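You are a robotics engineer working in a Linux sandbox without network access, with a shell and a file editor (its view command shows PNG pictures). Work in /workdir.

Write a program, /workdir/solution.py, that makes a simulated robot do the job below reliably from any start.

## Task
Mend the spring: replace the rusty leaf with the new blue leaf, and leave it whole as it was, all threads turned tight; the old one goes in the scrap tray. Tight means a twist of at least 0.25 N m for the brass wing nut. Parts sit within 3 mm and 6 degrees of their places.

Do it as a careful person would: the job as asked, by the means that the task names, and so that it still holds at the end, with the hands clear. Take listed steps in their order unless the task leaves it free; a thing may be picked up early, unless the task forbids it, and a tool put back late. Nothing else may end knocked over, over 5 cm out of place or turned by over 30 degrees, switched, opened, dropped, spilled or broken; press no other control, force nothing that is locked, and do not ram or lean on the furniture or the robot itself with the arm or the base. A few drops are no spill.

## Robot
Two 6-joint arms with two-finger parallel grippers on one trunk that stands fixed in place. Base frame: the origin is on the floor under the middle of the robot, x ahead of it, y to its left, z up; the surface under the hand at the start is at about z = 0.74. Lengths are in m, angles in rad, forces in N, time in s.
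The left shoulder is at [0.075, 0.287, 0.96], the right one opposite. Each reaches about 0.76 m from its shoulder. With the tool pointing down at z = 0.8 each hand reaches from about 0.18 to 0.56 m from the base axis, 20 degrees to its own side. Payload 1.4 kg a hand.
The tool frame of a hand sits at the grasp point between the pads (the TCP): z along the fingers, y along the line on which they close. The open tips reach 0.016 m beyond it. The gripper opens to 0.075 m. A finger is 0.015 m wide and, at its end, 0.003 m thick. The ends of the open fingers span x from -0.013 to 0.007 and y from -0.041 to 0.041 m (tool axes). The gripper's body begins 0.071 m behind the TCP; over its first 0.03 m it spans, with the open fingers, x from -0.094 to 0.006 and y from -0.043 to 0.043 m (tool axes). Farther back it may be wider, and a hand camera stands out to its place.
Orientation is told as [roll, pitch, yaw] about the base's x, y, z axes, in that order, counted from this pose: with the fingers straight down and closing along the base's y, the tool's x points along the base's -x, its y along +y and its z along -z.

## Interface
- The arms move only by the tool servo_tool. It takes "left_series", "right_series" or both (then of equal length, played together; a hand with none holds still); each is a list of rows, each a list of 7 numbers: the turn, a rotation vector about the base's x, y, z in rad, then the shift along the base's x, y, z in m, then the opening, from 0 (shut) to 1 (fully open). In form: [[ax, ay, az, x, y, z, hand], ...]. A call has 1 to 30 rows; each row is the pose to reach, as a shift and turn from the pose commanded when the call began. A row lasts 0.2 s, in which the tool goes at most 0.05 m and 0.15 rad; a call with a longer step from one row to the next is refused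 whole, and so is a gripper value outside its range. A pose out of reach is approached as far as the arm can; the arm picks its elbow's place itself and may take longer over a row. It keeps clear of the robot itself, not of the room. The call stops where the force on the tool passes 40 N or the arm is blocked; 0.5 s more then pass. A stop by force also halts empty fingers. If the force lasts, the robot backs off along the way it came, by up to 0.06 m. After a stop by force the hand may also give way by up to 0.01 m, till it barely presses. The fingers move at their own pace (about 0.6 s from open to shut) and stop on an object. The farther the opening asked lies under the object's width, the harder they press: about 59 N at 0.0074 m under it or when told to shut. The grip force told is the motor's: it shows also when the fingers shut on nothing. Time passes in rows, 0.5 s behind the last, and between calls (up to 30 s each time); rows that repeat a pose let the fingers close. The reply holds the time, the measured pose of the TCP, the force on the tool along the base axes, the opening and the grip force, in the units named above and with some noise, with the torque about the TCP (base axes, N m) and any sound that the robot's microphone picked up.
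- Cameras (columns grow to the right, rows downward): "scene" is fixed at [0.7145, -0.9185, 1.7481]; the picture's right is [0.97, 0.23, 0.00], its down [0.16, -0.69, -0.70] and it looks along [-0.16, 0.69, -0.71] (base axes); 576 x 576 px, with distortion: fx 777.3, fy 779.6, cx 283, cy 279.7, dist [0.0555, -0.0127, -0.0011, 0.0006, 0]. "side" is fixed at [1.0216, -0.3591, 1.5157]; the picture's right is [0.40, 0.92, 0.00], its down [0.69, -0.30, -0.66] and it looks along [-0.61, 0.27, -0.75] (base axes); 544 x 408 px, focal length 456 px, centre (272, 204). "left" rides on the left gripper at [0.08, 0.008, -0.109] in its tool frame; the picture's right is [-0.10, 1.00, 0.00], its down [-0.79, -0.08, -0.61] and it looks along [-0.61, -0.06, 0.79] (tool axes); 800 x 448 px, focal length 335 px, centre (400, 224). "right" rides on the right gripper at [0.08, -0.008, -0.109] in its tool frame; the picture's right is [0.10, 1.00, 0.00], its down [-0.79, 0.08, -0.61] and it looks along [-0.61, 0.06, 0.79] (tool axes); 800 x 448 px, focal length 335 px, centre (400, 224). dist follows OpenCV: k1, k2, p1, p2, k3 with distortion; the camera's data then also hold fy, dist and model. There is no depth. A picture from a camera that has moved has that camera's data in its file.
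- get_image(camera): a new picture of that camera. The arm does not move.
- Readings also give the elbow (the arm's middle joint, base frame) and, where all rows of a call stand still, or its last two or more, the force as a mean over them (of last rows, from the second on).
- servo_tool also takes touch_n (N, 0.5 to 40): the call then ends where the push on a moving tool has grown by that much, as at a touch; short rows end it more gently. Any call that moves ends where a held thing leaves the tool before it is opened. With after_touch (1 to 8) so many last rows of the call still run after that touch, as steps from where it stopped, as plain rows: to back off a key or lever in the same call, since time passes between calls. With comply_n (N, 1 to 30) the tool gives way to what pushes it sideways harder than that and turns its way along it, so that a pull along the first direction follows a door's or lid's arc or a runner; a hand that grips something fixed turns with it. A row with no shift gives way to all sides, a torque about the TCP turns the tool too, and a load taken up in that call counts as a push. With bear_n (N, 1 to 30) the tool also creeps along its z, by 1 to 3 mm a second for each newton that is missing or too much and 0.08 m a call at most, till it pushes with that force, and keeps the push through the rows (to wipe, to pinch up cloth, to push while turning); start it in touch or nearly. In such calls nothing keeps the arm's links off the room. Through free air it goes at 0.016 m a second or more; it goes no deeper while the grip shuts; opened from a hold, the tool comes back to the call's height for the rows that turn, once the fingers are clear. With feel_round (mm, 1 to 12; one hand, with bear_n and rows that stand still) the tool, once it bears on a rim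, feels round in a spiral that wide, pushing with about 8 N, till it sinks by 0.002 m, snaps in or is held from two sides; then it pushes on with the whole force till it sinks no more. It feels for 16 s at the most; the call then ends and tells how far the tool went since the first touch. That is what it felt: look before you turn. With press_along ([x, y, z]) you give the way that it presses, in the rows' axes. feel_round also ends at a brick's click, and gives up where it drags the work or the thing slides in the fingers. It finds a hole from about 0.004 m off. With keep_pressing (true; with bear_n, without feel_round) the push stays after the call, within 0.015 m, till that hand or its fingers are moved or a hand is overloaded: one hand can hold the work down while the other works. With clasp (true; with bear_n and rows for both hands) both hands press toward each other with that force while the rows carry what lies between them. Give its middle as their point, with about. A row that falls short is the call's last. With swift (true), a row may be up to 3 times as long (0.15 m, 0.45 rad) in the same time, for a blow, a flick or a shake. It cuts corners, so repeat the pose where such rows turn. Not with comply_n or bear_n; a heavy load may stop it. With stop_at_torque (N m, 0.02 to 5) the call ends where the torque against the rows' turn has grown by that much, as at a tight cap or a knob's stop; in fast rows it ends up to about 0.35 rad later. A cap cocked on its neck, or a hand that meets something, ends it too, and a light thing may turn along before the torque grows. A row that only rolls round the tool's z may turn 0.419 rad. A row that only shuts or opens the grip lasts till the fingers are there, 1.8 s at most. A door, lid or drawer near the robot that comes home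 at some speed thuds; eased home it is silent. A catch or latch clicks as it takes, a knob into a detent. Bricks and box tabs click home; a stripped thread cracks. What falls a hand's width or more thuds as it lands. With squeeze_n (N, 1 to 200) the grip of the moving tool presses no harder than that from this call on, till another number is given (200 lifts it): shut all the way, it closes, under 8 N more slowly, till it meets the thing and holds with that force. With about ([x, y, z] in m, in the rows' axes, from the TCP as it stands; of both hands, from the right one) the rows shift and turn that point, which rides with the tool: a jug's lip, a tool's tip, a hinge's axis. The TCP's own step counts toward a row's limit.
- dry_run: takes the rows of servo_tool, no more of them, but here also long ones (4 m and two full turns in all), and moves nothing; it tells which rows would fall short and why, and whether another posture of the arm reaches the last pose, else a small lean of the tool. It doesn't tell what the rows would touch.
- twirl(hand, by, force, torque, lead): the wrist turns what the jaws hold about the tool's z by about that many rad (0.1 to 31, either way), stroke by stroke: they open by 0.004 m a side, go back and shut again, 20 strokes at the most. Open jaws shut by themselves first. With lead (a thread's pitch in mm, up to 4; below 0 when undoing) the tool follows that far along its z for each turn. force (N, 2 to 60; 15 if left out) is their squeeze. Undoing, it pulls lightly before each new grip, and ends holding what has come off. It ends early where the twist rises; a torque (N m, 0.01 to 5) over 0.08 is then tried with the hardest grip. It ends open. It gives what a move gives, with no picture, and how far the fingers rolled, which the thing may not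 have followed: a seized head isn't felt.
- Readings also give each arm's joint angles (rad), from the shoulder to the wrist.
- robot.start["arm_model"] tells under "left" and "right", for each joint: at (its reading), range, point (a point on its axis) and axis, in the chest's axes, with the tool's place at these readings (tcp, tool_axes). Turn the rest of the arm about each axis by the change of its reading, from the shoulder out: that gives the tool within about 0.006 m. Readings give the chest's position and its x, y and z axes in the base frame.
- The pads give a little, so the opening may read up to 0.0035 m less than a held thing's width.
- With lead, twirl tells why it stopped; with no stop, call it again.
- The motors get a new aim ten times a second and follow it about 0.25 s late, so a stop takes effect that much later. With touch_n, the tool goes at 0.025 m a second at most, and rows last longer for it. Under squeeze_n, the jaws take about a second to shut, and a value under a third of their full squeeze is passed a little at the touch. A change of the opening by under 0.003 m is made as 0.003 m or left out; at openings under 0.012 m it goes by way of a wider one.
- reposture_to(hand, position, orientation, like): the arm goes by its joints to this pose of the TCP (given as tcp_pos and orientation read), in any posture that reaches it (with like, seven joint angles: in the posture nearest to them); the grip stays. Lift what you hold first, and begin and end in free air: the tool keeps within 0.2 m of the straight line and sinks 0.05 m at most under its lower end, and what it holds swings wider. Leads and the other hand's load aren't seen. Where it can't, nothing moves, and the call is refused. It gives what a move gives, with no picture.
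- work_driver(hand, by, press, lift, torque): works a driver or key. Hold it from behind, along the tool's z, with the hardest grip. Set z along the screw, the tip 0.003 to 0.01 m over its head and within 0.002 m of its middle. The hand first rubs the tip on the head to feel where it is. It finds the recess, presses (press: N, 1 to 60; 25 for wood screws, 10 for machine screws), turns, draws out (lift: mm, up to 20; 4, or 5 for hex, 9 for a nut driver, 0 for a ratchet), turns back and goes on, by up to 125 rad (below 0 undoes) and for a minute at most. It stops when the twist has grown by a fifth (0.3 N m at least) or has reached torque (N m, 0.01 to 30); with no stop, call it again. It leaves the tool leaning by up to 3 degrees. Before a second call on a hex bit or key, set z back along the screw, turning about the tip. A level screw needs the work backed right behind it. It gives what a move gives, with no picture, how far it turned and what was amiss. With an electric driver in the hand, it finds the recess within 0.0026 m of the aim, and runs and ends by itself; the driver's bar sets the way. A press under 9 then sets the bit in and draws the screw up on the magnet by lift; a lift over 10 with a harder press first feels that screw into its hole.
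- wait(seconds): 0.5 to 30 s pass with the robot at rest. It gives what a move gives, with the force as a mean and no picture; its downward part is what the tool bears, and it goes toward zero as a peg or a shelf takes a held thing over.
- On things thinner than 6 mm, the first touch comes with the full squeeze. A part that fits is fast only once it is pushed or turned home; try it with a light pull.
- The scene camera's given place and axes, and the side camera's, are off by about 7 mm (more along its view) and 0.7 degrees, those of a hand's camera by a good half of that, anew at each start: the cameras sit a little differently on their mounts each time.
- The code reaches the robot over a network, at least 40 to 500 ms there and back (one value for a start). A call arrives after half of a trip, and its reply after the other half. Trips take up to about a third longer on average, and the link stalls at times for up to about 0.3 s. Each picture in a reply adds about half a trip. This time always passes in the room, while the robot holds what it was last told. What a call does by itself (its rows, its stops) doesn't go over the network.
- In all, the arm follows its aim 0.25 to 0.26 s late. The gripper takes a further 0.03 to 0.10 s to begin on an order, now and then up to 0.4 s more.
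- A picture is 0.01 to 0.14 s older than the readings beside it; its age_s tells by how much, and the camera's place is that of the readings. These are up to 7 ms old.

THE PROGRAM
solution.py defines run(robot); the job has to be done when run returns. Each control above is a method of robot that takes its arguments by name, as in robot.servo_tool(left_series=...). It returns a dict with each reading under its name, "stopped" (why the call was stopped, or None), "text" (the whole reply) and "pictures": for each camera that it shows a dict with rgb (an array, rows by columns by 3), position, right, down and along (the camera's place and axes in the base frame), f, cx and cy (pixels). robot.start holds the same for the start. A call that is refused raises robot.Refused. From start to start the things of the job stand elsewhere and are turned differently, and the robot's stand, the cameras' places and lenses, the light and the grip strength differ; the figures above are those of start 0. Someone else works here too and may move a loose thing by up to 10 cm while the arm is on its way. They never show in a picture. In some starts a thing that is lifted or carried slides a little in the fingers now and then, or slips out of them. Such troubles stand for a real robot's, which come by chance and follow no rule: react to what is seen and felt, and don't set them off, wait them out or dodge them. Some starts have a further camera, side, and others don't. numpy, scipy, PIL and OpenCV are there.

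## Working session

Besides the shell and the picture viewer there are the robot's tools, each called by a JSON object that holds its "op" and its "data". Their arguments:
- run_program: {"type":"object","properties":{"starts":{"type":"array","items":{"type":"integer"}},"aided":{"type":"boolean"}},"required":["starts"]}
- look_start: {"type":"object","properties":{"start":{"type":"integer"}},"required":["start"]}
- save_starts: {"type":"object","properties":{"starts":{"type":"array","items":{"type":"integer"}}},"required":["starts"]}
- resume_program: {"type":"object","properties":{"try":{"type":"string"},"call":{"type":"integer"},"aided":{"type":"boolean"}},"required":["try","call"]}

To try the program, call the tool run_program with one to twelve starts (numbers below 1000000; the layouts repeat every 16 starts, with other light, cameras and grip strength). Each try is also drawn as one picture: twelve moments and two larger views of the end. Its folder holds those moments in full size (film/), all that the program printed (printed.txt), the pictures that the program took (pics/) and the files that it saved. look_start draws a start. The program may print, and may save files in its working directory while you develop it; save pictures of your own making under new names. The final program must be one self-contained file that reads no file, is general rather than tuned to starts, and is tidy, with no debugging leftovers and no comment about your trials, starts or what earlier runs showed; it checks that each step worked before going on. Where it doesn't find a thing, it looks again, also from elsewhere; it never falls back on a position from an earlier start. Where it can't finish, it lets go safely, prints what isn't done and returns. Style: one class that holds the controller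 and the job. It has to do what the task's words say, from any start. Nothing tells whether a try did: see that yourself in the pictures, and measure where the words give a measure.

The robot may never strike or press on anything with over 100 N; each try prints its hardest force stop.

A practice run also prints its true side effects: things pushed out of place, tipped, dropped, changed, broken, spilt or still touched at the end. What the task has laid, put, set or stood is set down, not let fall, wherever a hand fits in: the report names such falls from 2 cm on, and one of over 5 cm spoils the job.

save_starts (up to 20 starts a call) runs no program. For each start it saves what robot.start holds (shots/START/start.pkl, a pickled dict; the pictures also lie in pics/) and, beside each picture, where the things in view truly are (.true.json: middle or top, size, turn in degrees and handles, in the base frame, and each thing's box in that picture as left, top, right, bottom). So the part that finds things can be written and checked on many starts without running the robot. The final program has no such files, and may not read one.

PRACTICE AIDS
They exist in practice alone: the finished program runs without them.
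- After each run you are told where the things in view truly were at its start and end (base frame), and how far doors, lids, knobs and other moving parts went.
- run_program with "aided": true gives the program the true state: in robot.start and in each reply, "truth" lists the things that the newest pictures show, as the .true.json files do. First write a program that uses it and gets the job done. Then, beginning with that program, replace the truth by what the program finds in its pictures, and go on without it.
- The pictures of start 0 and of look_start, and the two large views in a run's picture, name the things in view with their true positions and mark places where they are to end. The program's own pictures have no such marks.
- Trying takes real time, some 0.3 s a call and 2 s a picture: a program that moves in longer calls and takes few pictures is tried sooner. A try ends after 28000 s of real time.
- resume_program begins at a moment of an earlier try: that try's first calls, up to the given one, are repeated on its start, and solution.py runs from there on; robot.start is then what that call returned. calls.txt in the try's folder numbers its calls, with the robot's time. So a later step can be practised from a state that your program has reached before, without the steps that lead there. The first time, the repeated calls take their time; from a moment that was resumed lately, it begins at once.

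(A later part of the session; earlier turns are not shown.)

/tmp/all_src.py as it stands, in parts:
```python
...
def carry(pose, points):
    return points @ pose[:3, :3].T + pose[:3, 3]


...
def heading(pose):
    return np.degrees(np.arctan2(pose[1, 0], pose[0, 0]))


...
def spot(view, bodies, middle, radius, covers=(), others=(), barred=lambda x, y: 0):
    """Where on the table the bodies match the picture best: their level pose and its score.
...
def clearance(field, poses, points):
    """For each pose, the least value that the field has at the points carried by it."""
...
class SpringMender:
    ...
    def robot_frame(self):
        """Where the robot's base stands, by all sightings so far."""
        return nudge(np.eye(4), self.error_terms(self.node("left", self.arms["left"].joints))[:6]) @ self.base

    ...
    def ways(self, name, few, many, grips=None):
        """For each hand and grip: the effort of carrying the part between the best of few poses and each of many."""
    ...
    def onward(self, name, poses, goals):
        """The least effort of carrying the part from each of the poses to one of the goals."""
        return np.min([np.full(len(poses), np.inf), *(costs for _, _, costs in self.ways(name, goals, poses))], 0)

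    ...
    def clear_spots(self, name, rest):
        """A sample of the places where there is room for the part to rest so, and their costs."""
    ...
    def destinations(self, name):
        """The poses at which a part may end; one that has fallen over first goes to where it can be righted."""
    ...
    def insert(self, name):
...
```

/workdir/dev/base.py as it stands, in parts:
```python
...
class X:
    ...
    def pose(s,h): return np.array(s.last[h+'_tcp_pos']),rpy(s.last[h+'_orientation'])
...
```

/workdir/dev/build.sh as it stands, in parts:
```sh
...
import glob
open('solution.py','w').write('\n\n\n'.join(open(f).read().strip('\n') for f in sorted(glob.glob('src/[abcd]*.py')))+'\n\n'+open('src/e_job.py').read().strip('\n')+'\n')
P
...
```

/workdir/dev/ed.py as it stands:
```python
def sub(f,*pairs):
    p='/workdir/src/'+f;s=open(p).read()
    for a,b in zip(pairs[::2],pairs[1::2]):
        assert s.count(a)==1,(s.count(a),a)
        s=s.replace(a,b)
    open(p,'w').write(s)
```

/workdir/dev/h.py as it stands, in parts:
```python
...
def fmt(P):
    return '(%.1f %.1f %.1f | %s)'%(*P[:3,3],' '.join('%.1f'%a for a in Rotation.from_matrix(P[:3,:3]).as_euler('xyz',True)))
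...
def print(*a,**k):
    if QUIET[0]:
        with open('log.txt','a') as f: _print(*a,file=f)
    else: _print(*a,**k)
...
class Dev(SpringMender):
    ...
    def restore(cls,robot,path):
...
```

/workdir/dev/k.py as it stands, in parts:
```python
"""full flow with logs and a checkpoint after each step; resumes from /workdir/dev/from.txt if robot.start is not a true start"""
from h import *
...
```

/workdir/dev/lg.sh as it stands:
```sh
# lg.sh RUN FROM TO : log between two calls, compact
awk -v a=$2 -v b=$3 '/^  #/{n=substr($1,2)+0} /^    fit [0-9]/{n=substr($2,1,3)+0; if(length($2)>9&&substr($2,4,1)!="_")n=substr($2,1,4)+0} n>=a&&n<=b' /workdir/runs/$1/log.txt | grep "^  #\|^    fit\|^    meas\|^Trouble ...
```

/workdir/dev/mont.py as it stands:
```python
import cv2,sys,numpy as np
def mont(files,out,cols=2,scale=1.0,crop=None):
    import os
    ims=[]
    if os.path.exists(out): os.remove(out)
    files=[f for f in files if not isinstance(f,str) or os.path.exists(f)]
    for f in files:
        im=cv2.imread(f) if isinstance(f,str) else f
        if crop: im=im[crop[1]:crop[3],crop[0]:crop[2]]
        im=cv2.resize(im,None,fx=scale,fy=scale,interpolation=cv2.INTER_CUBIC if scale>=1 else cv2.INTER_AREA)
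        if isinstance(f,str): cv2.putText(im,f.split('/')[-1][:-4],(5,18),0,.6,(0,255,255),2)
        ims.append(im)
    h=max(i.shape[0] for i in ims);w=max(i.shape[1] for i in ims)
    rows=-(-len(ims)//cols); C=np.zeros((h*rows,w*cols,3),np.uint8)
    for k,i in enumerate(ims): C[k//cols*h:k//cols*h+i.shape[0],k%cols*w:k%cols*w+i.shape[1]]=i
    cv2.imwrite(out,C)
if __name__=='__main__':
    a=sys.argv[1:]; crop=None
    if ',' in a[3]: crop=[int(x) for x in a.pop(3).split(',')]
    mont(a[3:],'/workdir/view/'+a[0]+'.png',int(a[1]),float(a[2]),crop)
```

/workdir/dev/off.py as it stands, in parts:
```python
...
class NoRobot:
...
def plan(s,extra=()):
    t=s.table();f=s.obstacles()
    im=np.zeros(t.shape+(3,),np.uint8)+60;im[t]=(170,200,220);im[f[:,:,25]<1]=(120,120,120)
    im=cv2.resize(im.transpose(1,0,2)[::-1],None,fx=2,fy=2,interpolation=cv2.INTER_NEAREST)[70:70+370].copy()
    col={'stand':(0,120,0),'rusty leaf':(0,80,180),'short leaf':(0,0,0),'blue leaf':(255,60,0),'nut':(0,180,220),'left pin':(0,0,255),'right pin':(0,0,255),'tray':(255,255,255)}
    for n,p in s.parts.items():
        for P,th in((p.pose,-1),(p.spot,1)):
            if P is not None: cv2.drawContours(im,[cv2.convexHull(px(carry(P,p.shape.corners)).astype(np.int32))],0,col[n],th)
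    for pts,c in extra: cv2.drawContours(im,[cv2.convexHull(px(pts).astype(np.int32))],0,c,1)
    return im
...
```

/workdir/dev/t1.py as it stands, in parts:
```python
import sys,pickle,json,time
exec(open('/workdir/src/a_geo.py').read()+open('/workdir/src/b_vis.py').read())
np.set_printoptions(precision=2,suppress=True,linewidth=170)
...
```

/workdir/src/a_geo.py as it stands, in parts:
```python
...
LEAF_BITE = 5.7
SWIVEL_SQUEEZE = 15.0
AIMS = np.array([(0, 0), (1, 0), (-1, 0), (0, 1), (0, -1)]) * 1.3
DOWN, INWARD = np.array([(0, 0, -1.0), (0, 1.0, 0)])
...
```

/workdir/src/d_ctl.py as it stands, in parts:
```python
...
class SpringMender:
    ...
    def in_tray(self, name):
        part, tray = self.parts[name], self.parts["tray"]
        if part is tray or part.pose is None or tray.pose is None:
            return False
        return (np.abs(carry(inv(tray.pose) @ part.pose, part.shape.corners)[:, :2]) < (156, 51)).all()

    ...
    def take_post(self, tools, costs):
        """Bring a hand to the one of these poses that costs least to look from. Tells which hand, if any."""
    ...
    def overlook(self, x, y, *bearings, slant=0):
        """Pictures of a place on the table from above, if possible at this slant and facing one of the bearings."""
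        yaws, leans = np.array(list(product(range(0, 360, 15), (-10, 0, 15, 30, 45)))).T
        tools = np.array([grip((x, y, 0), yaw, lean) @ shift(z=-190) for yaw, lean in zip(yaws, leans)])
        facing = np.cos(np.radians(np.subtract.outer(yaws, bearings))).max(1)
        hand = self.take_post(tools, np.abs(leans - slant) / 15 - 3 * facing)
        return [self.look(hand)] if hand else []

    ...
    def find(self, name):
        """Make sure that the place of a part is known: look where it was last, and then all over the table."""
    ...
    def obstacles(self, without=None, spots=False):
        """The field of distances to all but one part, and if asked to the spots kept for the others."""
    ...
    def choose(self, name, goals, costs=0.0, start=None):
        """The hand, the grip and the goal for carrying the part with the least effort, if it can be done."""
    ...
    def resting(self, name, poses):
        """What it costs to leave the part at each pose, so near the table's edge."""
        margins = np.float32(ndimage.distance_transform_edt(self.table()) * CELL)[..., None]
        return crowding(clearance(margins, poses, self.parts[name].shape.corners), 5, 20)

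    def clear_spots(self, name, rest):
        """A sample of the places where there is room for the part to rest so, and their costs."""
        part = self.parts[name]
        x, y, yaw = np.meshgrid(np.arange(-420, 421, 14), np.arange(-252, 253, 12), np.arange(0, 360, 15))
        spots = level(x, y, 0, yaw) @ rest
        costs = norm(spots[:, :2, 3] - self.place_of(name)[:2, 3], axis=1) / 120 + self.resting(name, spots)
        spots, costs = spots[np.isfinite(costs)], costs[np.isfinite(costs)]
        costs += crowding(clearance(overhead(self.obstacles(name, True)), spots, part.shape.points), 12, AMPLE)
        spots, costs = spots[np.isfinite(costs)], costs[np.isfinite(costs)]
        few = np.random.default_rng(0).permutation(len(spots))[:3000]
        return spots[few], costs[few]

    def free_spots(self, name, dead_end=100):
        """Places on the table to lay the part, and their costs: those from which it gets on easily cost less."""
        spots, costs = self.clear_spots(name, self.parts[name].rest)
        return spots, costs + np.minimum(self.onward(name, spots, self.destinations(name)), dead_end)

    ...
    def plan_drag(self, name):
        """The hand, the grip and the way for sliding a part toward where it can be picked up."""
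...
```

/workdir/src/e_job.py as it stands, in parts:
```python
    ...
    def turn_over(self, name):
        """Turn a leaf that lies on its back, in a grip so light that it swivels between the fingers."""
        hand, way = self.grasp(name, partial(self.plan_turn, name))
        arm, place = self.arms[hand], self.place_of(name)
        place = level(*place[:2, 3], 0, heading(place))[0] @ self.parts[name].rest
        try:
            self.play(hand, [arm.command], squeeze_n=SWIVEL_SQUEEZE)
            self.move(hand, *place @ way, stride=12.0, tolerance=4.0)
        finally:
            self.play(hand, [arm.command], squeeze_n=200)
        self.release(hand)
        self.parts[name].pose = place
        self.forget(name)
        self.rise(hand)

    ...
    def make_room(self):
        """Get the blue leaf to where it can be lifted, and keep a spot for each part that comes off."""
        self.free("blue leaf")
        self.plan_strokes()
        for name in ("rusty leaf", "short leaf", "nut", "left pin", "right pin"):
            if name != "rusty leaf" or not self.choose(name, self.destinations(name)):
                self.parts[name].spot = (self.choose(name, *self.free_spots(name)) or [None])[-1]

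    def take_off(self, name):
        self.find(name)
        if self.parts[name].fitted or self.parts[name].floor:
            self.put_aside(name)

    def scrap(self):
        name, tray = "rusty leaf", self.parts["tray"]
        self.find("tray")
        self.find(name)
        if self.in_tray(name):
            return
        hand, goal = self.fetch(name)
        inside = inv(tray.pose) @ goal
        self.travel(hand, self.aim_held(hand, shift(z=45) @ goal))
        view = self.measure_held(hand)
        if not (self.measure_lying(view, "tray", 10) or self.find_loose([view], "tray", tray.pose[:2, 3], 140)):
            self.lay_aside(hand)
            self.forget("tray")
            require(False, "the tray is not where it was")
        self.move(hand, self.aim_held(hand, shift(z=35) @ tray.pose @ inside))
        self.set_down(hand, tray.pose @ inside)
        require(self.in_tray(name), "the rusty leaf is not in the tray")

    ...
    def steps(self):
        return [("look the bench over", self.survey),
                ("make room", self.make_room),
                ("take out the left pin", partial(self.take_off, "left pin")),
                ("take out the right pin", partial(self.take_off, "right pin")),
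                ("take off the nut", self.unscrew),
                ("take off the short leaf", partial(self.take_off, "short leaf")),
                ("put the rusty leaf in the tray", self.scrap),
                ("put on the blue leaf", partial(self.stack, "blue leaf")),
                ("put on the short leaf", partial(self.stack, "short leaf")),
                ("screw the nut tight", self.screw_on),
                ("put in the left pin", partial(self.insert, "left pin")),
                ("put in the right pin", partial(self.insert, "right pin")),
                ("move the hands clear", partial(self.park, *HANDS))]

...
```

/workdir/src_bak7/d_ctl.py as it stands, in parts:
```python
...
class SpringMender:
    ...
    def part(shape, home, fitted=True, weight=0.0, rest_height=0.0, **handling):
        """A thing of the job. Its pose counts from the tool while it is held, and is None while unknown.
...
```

View /workdir/view/a.png

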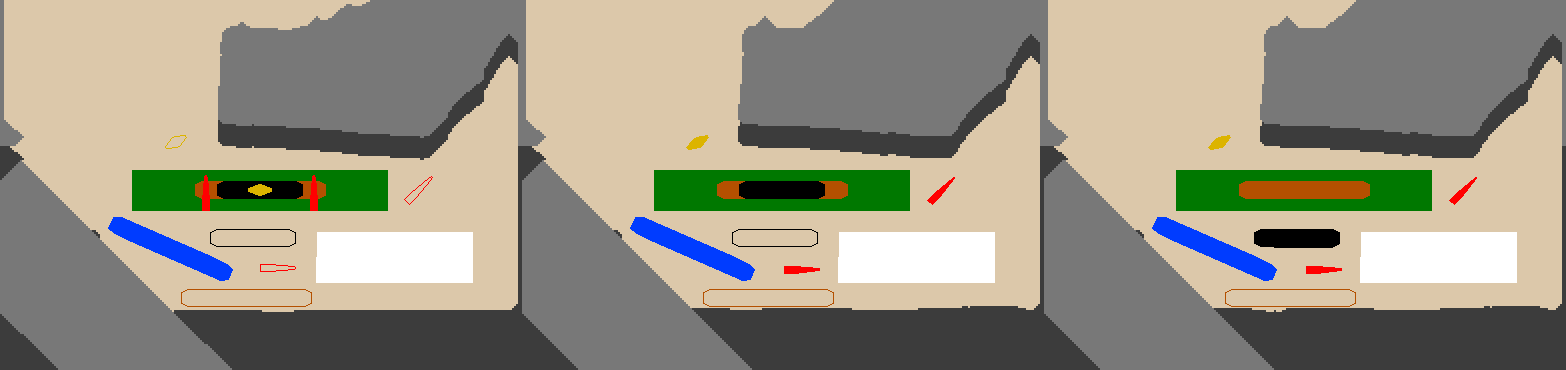

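```bash
cd /workdir; cat > /tmp/t4.py <<'P'
import sys;sys.path.insert(0,'/workdir/dev')
from off import *
ims=[]
for run in ('051_start518','047_start502','051_start512','047_start509','047_start506'):
    s=Dev.restore(NoRobot(),'/workdir/runs/%s/cp_2.pkl'%run)
    name='rusty leaf';part=s.parts[name]
    print(run,part.spot is not None and fmt(part.spot),'tray',fmt(s.parts['tray'].pose),'robot',fmt(s.robot_frame()))
    for p in s.parts.values(): p.spot=None
    sp,co=s.clear_spots(name,part.rest);on=s.onward(name,sp,s.destinations(name))
    to=np.min([c for _,_,c in s.ways(name,part.pose[None],sp)],0)
    ok=np.isfinite(on+to);o=np.argsort(co+on+to)[:4]
    print(len(sp),np.isfinite(on).sum(),np.isfinite(to).sum(),ok.sum(),[(fmt(sp[i])[:14],int(heading(sp[i])),co[i].round(1),on[i].round(1),to[i].round(1)) for i in o].__str__().replace('np.float64',''))
    ims.append(plan(s,[(carry(p,part.shape.corners),(255,0,255)) for p in sp[ok]]))
cv2.imwrite('/workdir/view/a.png',np.hstack(ims[:3]))
P
python3 /tmp/t4.py
```

```text
051_start518 (-28.0 -216.0 17.4 | 0.0 0.0 0.0) tray (269.1 -135.4 -0.0 | 0.0 -0.1 -0.1) robot (-283.1 -355.1 -741.9 | -0.3 -0.5 45.2)
3000 15 1724 6 [('(-28.0 -216.0 ', 0, (9.3), (2.2), (2.2)), ('(-14.0 -216.0 ', 0, (10.5), (2.2), (1.9)), ('(14.0 -216.0 1', 0, (10.9), (2.0), (2.0)), ('(42.0 -216.0 1', 0, (10.9), (2.0), (2.1))]
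047_start502 (-28.0 -132.0 17.4 | 0.0 0.0 -30.0) tray (269.8 -133.8 -0.1 | -0.2 -0.1 -0.3) robot (-285.5 -353.9 -741.5 | -0.1 -0.4 45.3)
3000 27 1720 10 [('(-28.0 -132.0 ', -30, (3.4), (2.4), (2.6)), ('(-28.0 -108.0 ', -15, (4.9), (2.0), (1.9)), ('(-14.0 -144.0 ', -30, (5.6), (2.0), (2.1)), ('(70.0 -216.0 1', 0, (7.1), (2.0), (2.4))]
051_start512 (-28.0 -180.0 17.4 | 0.0 0.0 0.0) tray (283.2 -136.1 -11.3 | 0.4 -1.3 0.6) robot (-295.0 -355.9 -738.2 | -0.2 -0.2 42.3)
3000 56 793 23 [('(-28.0 -180.0 ', 0, (1.5), (2.3), (1.8)), ('(-28.0 -168.0 ', 0, (1.5), (2.3), (1.8)), ('(-28.0 -192.0 ', 0, (1.6), (2.3), (1.8)), ('(-14.0 -192.0 ', -15, (1.9), (2.3), (1.8))]
047_start509 (-56.0 -108.0 17.4 | 0.0 0.0 -15.0) tray (269.4 -135.7 -0.1 | -0.1 -0.2 -0.3) robot (-291.1 -353.8 -741.7 | -0.0 -0.5 45.7)
3000 26 253 14 [('(-56.0 -108.0 ', -15, (4.7), (2.0), (2.0)), ('(-42.0 -132.0 ', -30, (2.9), (3.1), (2.9)), ('(-28.0 -108.0 ', -15, (5.2), (2.0), (2.0)), ('(-14.0 -144.0 ', -30, (5.0), (2.0), (2.2))]
047_start506 (-42.0 -192.0 17.4 | 0.0 0.0 0.0) tray (270.2 -136.0 -0.0 | 0.0 -0.2 -0.2) robot (-287.4 -367.0 -739.7 | -0.4 -0.6 47.0)
3000 45 539 24 [('(-42.0 -192.0 ', 0, (1.7), (2.2), (2.2)), ('(-42.0 -204.0 ', 0, (1.8), (2.2), (2.1)), ('(-70.0 -192.0 ', 0, (1.7), (2.6), (2.8)), ('(-28.0 -192.0 ', 0, (6.8), (2.2), (2.1))]
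```

View /workdir/view/a.png

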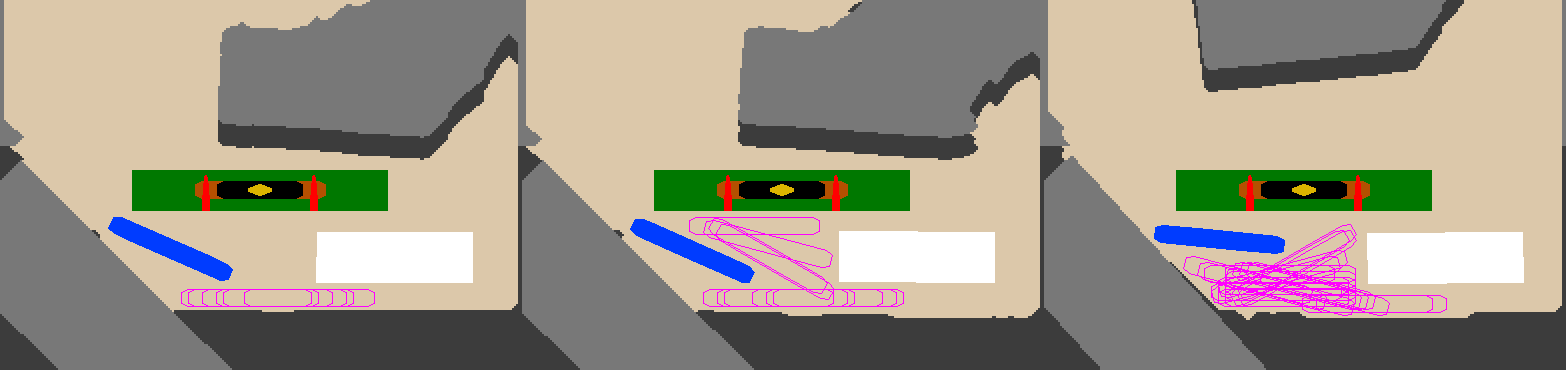

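```bash
cd /workdir; cat > dev/sq.sh <<'P'
sh dev/lg.sh $1 $2 $3 ${4:-110} | grep -v "^fit\|^meas.* 0.00 (" | awk 'BEGIN{p=""} /^#[0-9]* [lr] ->/{k=$4$5; if(k==p && $0!~/stopped/){next}; p=k} {print}'
P
sh dev/sq.sh 051_start514 372 420 | head -60; echo; sh dev/sq.sh 051_start515 292 330 | head -40
```

```text
meas short leaf 0.90 (13.6 -169.1 11.5 | -0.0 0.1 -30.2) 
#373 l -> (65 -199 89) off [-1.2 0.1 0.9] F [ 4 -1 -1] w 52.7 
meas short leaf 0.92 (14.1 -170.3 11.5 | -0.0 -0.2 -30.3) 
#375 l -> (65 -200 43) off [-0.7 -0.1 -1.6] F [ 1 -0 1] w 52.7 
meas short leaf 0.79 (13.6 -170.2 11.7 | -0.0 -0.2 -30.1) 
#378 open left 0 -> 34.8 f 58
#381 l -> (-45 -138 19) off [-6.9 0.3 -0.7] F [-3 -1 10] w 35.0 
#385 l -> (-49 -138 18) off [0.8 0.5 0.0] F [-5 -0 7] w 34.8 
#386 open left 53 -> 52.7 f 0
#387 l -> (-44 -137 54) off [-1.3 -0.9 0.9] F [ 0 0 -3] w 52.7 
#388 l -> (13 -172 190) off [-1.4 1.6 0.1] F [-1 0 -1] w 59.7 
meas short leaf 0.61 (-0.0 -0.2 69.6 | 0.4 -4.2 -3.5) 
meas short leaf 0.66 (18.7 -176.6 11.4 | 0.1 -0.1 -29.9) 
meas short leaf 0.71 (18.6 -175.8 0.4 | 180.0 -0.0 149.8) 
#390 l -> (-29 -259 165) off [-0.3 -0.6 -0.3] F [0 1 2] w 59.7 
#392 l -> (21 -178 88) off [-0.3 0.1 -1.5] F [ 1 -1 1] w 52.7 
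meas short leaf 0.68 (16.3 -174.9 11.2 | -0.0 -0.1 -30.3) 
#394 l -> (18 -176 42) off [0.2 0.4 -0.4] F [-1 -1 1] w 52.7 
meas short leaf 0.69 (16.0 -175.3 10.9 | 0.0 0.2 -30.3) 
#397 open left 0 -> 34.8 f 58
#398 l -> (17 -176 52) off [1.5 0.2 -1.1] F [ 0 1 -6] w 34.8 
#399 l -> (1 -55 136) off [2.9 0.7 -2.0] F [ 3 1 -3] w 34.8 
meas short leaf 0.64 (3.5 -55.4 126.8 | -0.8 -4.0 0.7) in hand (1.2 0.4 6.8 | 178.9 4.0 179.1)
#401 l -> (2 -1 126) off [0.8 0.9 0.6] F [-4 -2 -4] w 34.8 
meas short leaf 0.77 (2.6 0.3 119.6 | 1.0 4.1 -0.8) in hand (0.5 -0.0 7.1 | 179.8 -0.9 180.0)
#403 l -> (0 0 123) off [1.9 -0.1 0.6] F [ 5 1 -4] w 34.8 
#408 l -> (0 -0 121) off [0.7 -0.4 1.4] F [-4 -2 -2] w 34.8 
#409 l -> (0 0 121) off [0.9 0.2 1.6] F [3 1 0] w 34.8 
#410 l -> (1 -0 121) off [1.5 -0.2 1.8] F [4 2 1] w 34.8 
#411 l -> (-0 0 121) off [1.5 0.3 1.3] F [3 1 2] w 34.8 
#412 l -> (1 0 121) off [0.3 -0.1 1.3] F [1 0 2] w 34.8 
#413 l -> (0 -1 120) off [1.6 0.2 1.8] F [3 2 1] w 34.8 
#414 l -> (-0 1 120) off [1.5 -0.4 1.9] F [4 1 3] w 34.8 
#415 l -> (1 0 122) off [-0.6 -0.1 0.2] F [-4 -2 -3] w 34.8 
meas short leaf 0.60 (0.4 0.5 115.2 | -1.0 -3.1 0.5) in hand (0.8 0.3 7.0 | 178.8 1.9 179.5)
#417 l -> (0 -0 127) off [-0.4 1.0 1.5] F [-4 -1 -4] w 34.8 
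meas short leaf 0.62 (-0.5 1.6 120.2 | 0.6 1.4 -0.6) in hand (0.4 -0.3 7.6 | 179.2 0.4 -179.9)
#419 l -> (0 0 124) off [0.8 1.2 -1.2] F [ 4 1 -3] w 34.8 

meas blue leaf 0.86 (0.6 0.2 83.9 | -0.2 -0.2 0.1) 
=== step 8 put on the short leaf
#293 l -> (31 -96 89) off [1.1 -1.2 1.3] F [-1 0 1] w 52.8 
meas short leaf 0.92 (-29.2 -96.3 11.3 | -0.0 -0.1 -0.3) 
#295 l -> (30 -97 43) off [-0.5 -0.3 0.1] F [ 1 -0 1] w 52.8 
meas short leaf 0.71 (-28.9 -96.2 11.9 | -0.0 -0.2 -0.6) 
#298 open left 0 -> 34.8 f 58
#301 l -> (-96 -96 19) off [1.8 -2.8 1.7] F [ 0 -1 5] w 35.0 
#303 l -> (-94 -99 21) off [0.0 0.0 0.0] F [-0 -1 4] w 34.8 
#304 open left 53 -> 52.8 f 0
#305 l -> (-94 -98 55) off [0.0 1.2 1.1] F [-0 0 -3] w 52.8 
#306 l -> (-29 -97 190) off [-0.3 0.6 -0.9] F [-3 -1 -1] w 59.6 
meas short leaf 0.84 (-145.3 -93.5 11.5 | 0.0 -0.4 -177.0) 
meas short leaf 0.58 (-146.5 -92.7 0.2 | -179.9 0.1 3.0) 
#308 l -> (-145 -188 165) off [0.8 0.9 -0.4] F [ 1 -0 2] w 59.6 
meas short leaf 0.81 (-145.7 -94.2 11.4 | 0.1 0.1 -177.3) 
meas short leaf 0.47 (-145.5 -91.4 -0.2 | 179.9 0.0 -176.5) 
meas short leaf 0.54 (-145.8 -88.0 -3.4 | 179.0 -0.5 -176.4) 
#310 l -> (-78 -91 89) off [0.4 2.0 0.5] F [-1 0 3] w 44.7 
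meas short leaf 0.86 (-145.5 -93.6 11.3 | -0.0 0.1 -177.1) 
#312 l -> (-78 -90 43) off [-0.4 0.6 -0.8] F [-0 0 2] w 44.7 
meas short leaf 0.63 (-145.6 -93.3 11.3 | -0.0 0.3 -177.4) 
#316 open left 0 -> 34.5 f 58
#317 l -> (0 -103 25) off [1.0 -1.0 -0.7] F [-6 -1 -1] w 34.5 
#320 l -> (0 -102 21) off [0.0 0.2 -0.2] F [-2 -1 1] w 34.5 
#321 l -> (0 -103 16) off [0.1 0.0 3.4] F [1 0 3] w 34.5 
#322 l -> (1 -103 19) off [-0.0 0.0 0.1] F [1 1 3] w 34.5 
#323 open left 45 -> 44.7 f 0
#324 l -> (0 -103 54) off [-1.5 -0.4 -1.1] F [ 0 0 -2] w 44.7 
meas short leaf 0.67 (-66.3 -93.6 11.6 | -0.0 0.0 173.0) 
#326 l -> (-67 -94 89) off [1.2 1.1 1.4] F [ 3 1 -0] w 52.6 
meas short leaf 0.93 (-65.8 -92.7 11.1 | 0.0 0.0 173.2) 
#328 l -> (-66 -93 43) off [-0.4 0.9 -0.5] F [0 0 1] w 52.6 
meas short leaf 0.91 (-65.9 -92.9 11.0 | -0.0 0.1 172.9) 
```

```bash
cd /workdir; sh dev/lg.sh 051_start514 389 392 110 | cut -c1-100 | tail -22; ls runs/051_start514/pics | grep -a "39[01]\|38[89]"; python3 dev/mont.py a 2 0.55 runs/051_start514/ov_389_left.jpg runs/051_start514/ov_391_left.jpg; grep "^  #" runs/051_start514/log.txt | awk '{split($0,a,"F \\["); n=split(a[2],f," "); s=0; gsub(/\]/," ",a[2]); n=split(a[2],f," "); for(i=1;i<=3;i++) s+=f[i]*f[i]; if (s>110) print}' | cut -c1-120 | head -30
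```

```text
fit 389 stand n 633 s0.83 a0.70 [-0.8 -3.9 -4.6 | 0.80 -0.31 -0.14]
fit 389 short leaf n 184 s0.56 a0.25 [-0.3 0.1 -0.1 | 0.55 -0.77 3.90]
meas short leaf 0.00 (0.0 0.0 92.0 | 0.0 0.0 -30.4) 
fit 389 short leaf n 57 s0.71 a0.86 [0.1 -0.2 -22.4 | 1.41 -3.99 26.88]
meas short leaf 0.61 (-0.0 -0.2 69.6 | 0.4 -4.2 -3.5) 
fit 389 short leaf n 96 s0.82 a0.30 [-7.2 -5.9 -30.1 | -19.48 -26.21 -11.36]
meas short leaf 0.00 (0.0 0.0 92.0 | 0.0 0.0 -30.4) 
fit 389 short leaf n 240 s0.85 a0.78 [1.4 0.7 0.2 | 0.07 -0.09 2.11]
meas short leaf 0.66 (18.7 -176.6 11.4 | 0.1 -0.1 -29.9) 
fit 389 short leaf n 240 s0.86 a0.82 [-0.9 1.3 -0.4 | -0.01 0.02 -1.80]
meas short leaf 0.71 (18.6 -175.8 0.4 | 180.0 -0.0 149.8) 
#390 l -> (-29 -259 165) off [-0.3 -0.6 -0.3] F [0 1 2] w 59.7 
fit 391 stand n 671 s0.84 a0.68 [0.5 1.0 3.7 | -0.79 -0.32 -0.16]
#392 l -> (21 -178 88) off [-0.3 0.1 -1.5] F [ 1 -1 1] w 52.7 
  #132 t319 l -> (1 -2 143) off [-0.6 -0.7 -22.1 | -0.60 0.02 0.35] F [ -3.  -1. -15.] M [-0.   -0.25 -0.05] w 19.8  
  #148 t353 l -> (1 -2 144) off [0.5 -2.7 -22.2 | -0.91 -0.38 0.29] F [ -4.  -2. -16.] M [ 0.02 -0.3  -0.06] w 19.8  
  #158 t378 l -> (1 -2 144) off [-0.1 -1.4 -22.6 | -0.76 -0.04 0.30] F [ -6.  -2. -16.] M [ 0.09 -0.35 -0.02] w 19.8  
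  #168 t402 l -> (1 -2 146) off [0.6 -3.4 -21.9 | -1.27 -0.31 0.20] F [ -3.  -1. -16.] M [-0.03 -0.37 -0.05] w 19.8  
  #382 t780 l -> (-45 -138 19) off [-6.6 -0.0 -0.7 | 0.08 1.38 0.28] F [-5.  0. 12.] M [0.23 0.02 0.07] w 35.0  
  #383 t781 l -> (-45 -138 19) off [-5.8 -0.1 -0.7 | -0.07 1.32 0.11] F [-7. -1. 10.] M [ 0.17 -0.05  0.07] w 35.0  
```

View /workdir/view/a.png

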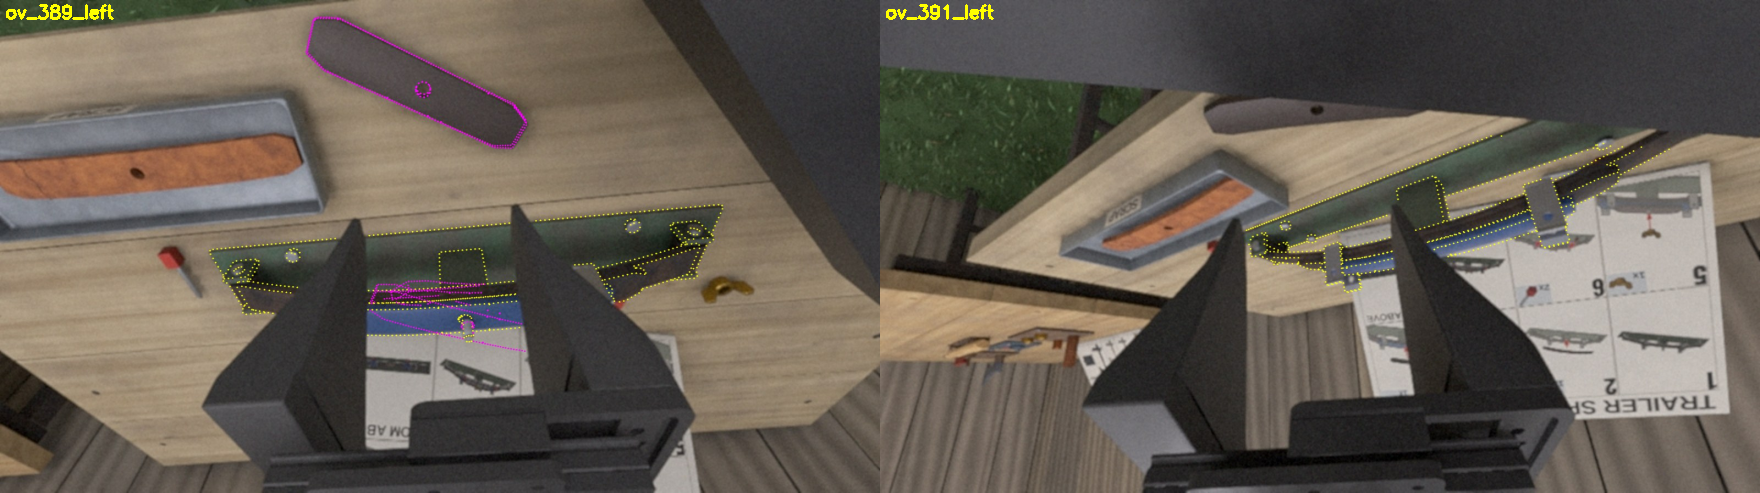

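```bash
cd /workdir; ls runs/051_start514/film | tr '\n' ' '; python3 dev/mont.py a 6 0.9 220,0,576,330 $(ls runs/051_start514/film/*scene* runs/051_start514/film/* 2>/dev/null | uniq | head -12)
```

```text
00_0s.png 01_44s.png 02_73s.png 03_116s.png 04_171s.png 05_214s.png 06_306s.png 07_389s.png 08_540s.png 09_746s.png 10_828s.png 11_939s.png 
```

View /workdir/view/a.png

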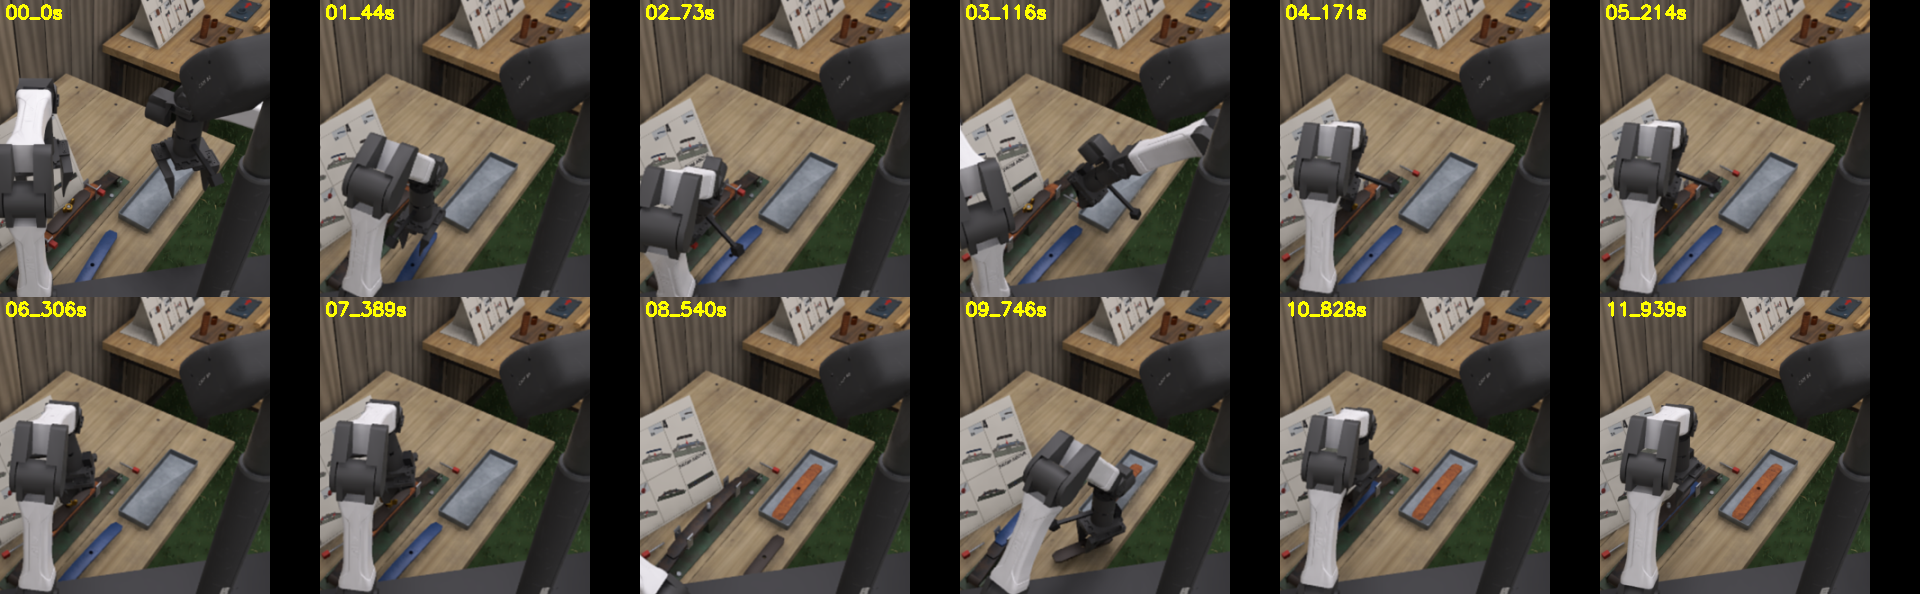

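```bash
cd /workdir; python3 dev/mont.py a 6 1.3 90,90,330,330 runs/051_start514/film/*.png; cat > /tmp/t5.py <<'P'
import sys;sys.path.insert(0,'/workdir/dev')
from off import *
ims=[plan(Dev.restore(NoRobot(),'/workdir/runs/051_start514/cp_%s.pkl'%c)) for c in (1,5,7,8)]
a=cv2.imread('/workdir/view/a.png');b=np.hstack(ims);b=cv2.resize(b,(a.shape[1],int(b.shape[0]*a.shape[1]/b.shape[1])))
cv2.imwrite('/workdir/view/a.png',np.vstack([a,b]))
P
python3 /tmp/t5.py; grep "^  #" runs/051_start514/log.txt | awk '{gsub(/[()]/,""); if ($6>45 && $4=="->") print $1,$2,$3,$5,$6,$7}' | awk '{k=$4$5; if(k!=p) printf "%s; ",$0; p=k}' | cut -c1-1500
```

```text
#7 t25 l -226 50 251; #33 t86 l -181 84 44; #39 t94 l -181 83 18; #182 t436 l -296 71 50; #185 t440 l -296 72 28; #186 t442 l -296 71 23; #188 t445 l -296 70 20; #190 t448 l -297 70 55; #239 t537 l -392 242 51; #241 t539 l -392 243 46; #247 t548 l -392 244 25; #251 t554 l -392 130 90; #260 t575 l -391 346 19; #262 t578 l -390 343 20; #264 t580 l -390 345 55; #265 t583 l -378 195 184; #267 t587 l -310 178 165; #269 t592 l -391 115 89; #271 t594 l -391 114 43; #273 t596 l -390 115 18; #278 t613 l -386 331 19; #280 t615 l -387 329 17; #282 t618 l -388 330 52; #283 t621 l -388 178 184; #285 t625 l -308 167 165; #287 t630 l -388 218 94; #289 t632 l -391 216 48; #293 t638 l -392 217 58; 
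```

View /workdir/view/a.png

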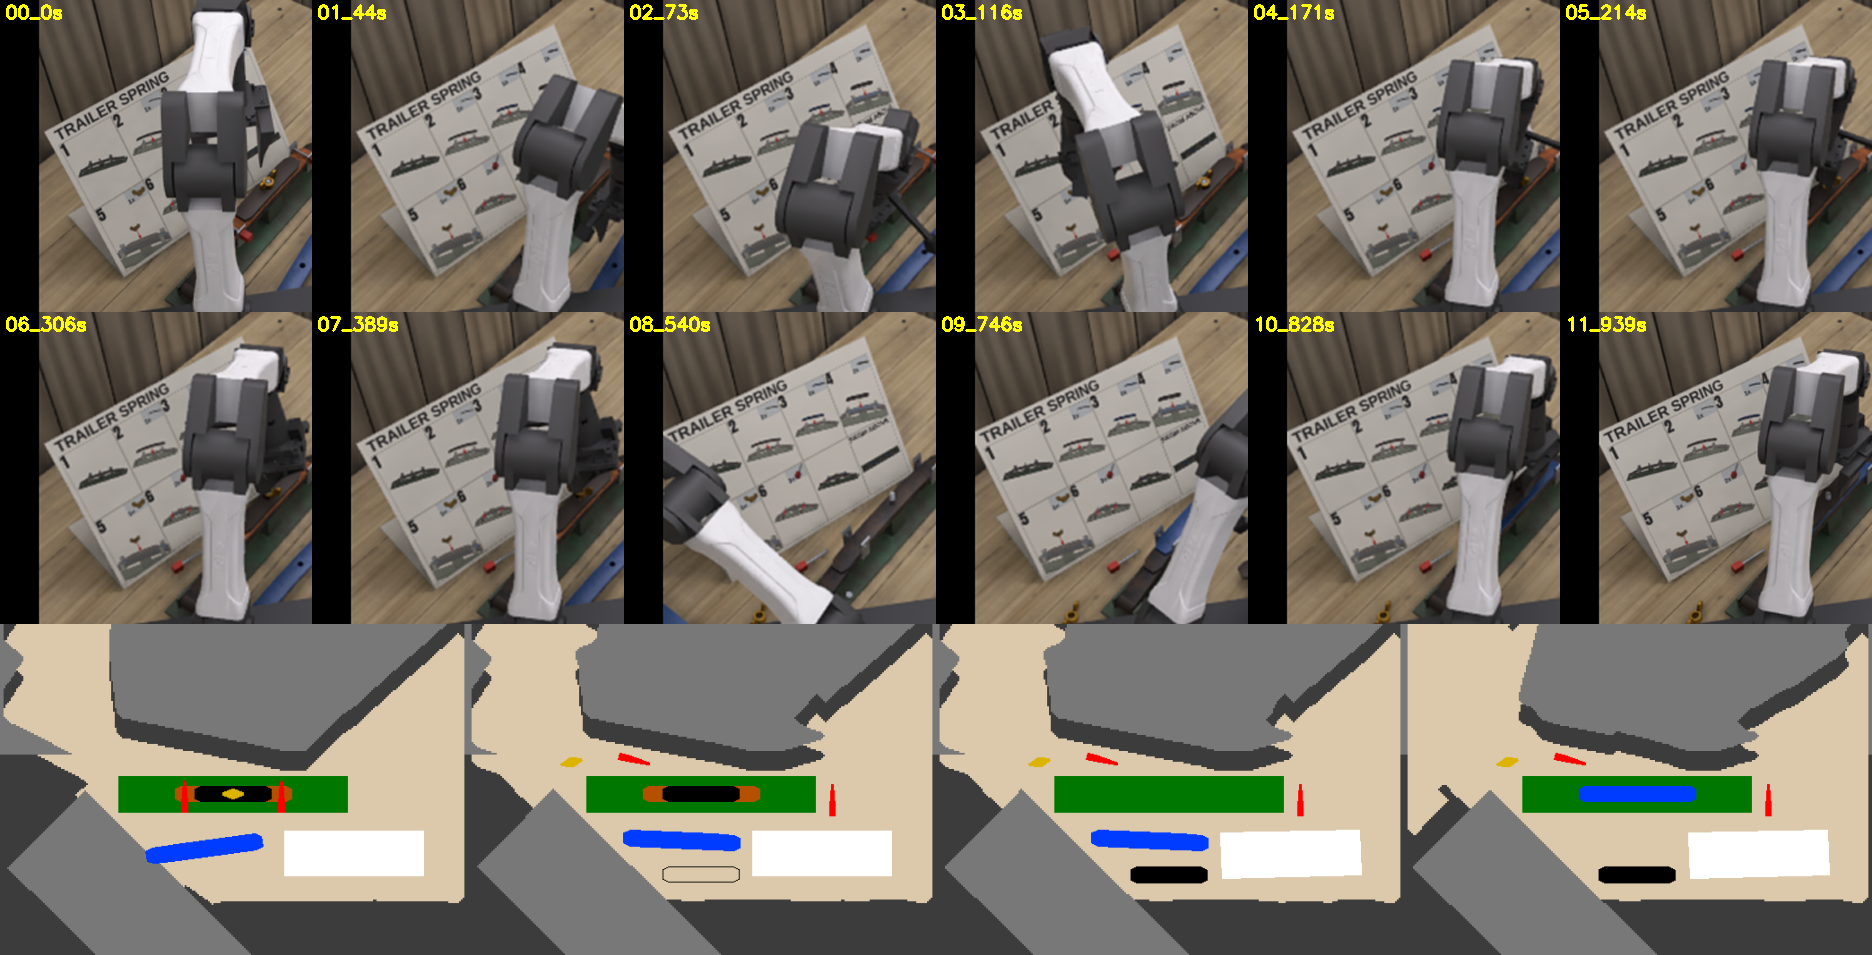

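```bash
cd /workdir; python3 - <<'P'
import sys;sys.path.insert(0,'/workdir/dev')
from ed import sub
sub('d_ctl.py','''        """A sample of the places where there is room for the part to rest so, and their costs."""''','''        """The places where there is room for the part to rest so, and their costs."""''',
'''        spots, costs = spots[np.isfinite(costs)], costs[np.isfinite(costs)]
        few = np.random.default_rng(0).permutation(len(spots))[:3000]
        return spots[few], costs[few]
''','''        return spots[np.isfinite(costs)], costs[np.isfinite(costs)]
''','''        hand = self.take_post(tools, np.abs(leans - slant) / 15 - 3 * facing)
''','''        view = clearance(self.obstacles(), tools, np.linspace((80, 0, -109), (12, 0, 145), 24))
        hand = self.take_post(tools, np.abs(leans - slant) / 15 - 3 * facing - view.clip(-4) / 4)
''')
sub('e_job.py','squeeze_n=SWIVEL_SQUEEZE','squeeze_n=2.4 * self.parts[name].weight')
sub('a_geo.py','SWIVEL_SQUEEZE = 15.0\n','')
P
cat > /tmp/t6.py <<'P'
import sys;sys.path.insert(0,'/workdir/dev')
from off import *
s=Dev.restore(NoRobot(),'/workdir/runs/051_start518/cp_2.pkl')
for p in s.parts.values(): p.spot=None
for name in ("rusty leaf", "short leaf", "nut", "left pin", "right pin"):
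    t=time.time();sp,co=s.free_spots(name);t1=time.time();pl=s.choose(name,sp,co);s.parts[name].spot=pl[2]
    print(name,len(sp),(co<100).sum(),fmt(pl[2]),'%.1f %.1f'%(t1-t,time.time()-t1))
cv2.imwrite('/workdir/view/a.png',plan(s))
P
python3 /tmp/t6.py
```

```text
rusty leaf 3736 22 (-28.0 -216.0 17.4 | 0.0 0.0 0.0) 1.7 0.6
short leaf 6790 5600 (0.0 -96.0 11.2 | 0.0 0.0 0.0) 2.4 0.8
nut 13446 6722 (-154.0 96.0 0.0 | 0.0 0.0 30.0) 0.9 0.2
left pin 11097 3739 (-14.0 -144.0 7.0 | 0.0 0.0 -90.0) 1.3 0.8
right pin 10960 472 (294.0 -48.0 7.0 | 0.0 0.0 -15.0) 0.7 0.3
```

```bash
cd /workdir; python3 - <<'P'
import sys;sys.path.insert(0,'/workdir/dev')
from ed import sub
sub('d_ctl.py','self.parts[name].shape.corners), 5, 20)','self.parts[name].shape.corners), 12, 40)')
sub('e_job.py','''    def scrap(self):
        name, tray = "rusty leaf", self.parts["tray"]
        self.find("tray")
        self.find(name)
        if self.in_tray(name):
            return
''','''    def scrap(self, may_wait=False):
        """Take the rusty leaf to the tray. While the table is too crowded for that, it may wait off the spring."""
        name, tray = "rusty leaf", self.parts["tray"]
        self.find("tray")
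        self.find(name)
        if not self.in_tray(name) and not self.choose(name, self.destinations(name)):
            self.take_off(name)
        if self.in_tray(name) or (may_wait and not self.choose(name, self.destinations(name))):
            return
''','''                ("put the rusty leaf in the tray", self.scrap),
''','''                ("take off the rusty leaf", partial(self.scrap, may_wait=True)),
''','''                ("move the hands clear",''','''                ("put the rusty leaf in the tray", self.scrap),
                ("move the hands clear",''')
P
cat > /tmp/t7.py <<'P'
import sys;sys.path.insert(0,'/workdir/dev')
from off import *
ims=[]
runs=['051_start51%d'%i for i in (2,3,4,5,8)]+['047_start%d'%i for i in range(500,512)]
for run in runs[int(sys.argv[1])::2]:
    s=Dev.restore(NoRobot(),'/workdir/runs/%s/cp_1.pkl'%run);t=time.time();n=0;name='blue leaf'
    while not(s.choose(name, s.destinations(name)) or s.choose(name, *s.free_spots(name, np.inf))) and n<5:
        pl=s.plan_drag(name);n+=1
        if not pl: n=9;break
        s.parts[name].pose=pl[2][-1]
    s.free=lambda n:0;s.make_room()
    r=s.parts['rusty leaf'];dead=r.spot is not None and np.isinf(s.onward('rusty leaf',r.spot[None],s.destinations('rusty leaf'))[0])
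    print(run,int(run[-3:])%16,'drags',n,'dead end' if dead else '',[k for k,p in s.parts.items() if p.spot is None and p.fitted],'%.0fs'%(time.time()-t))
    im=plan(s);cv2.putText(im,run[-3:]+' L%d'%(int(run[-3:])%16),(5,20),0,.7,(0,0,255),2);cv2.imwrite('/tmp/pl_%s.png'%run[-3:],im)
P
python3 /tmp/t7.py 0 & python3 /tmp/t7.py 1; wait; python3 dev/mont.py a 5 0.72 /tmp/pl_5*.png
```

```text
051_start513 1 drags 1  ['stand', 'rusty leaf'] 20s
051_start515 3 drags 0  ['stand', 'rusty leaf'] 12s
047_start500 4 drags 1  ['stand', 'rusty leaf'] 21s
047_start502 6 drags 1  ['stand'] 24s
047_start504 8 drags 1  ['stand', 'rusty leaf'] 26s
047_start506 10 drags 1  ['stand'] 22s
047_start508 12 drags 0  ['stand', 'rusty leaf'] 14s
047_start510 14 drags 0  ['stand'] 14s
051_start512 0 drags 0  ['stand'] 16s
051_start514 2 drags 1  ['stand', 'rusty leaf'] 13s
051_start518 6 drags 1  ['stand'] 23s
047_start501 5 drags 1  ['stand', 'rusty leaf'] 16s
047_start503 7 drags 1  ['stand', 'rusty leaf'] 23s
047_start505 9 drags 1  ['stand'] 23s
047_start507 11 drags 1  ['stand', 'rusty leaf'] 16s
047_start509 13 drags 1  ['stand'] 22s
047_start511 15 drags 0  ['stand'] 9s
```

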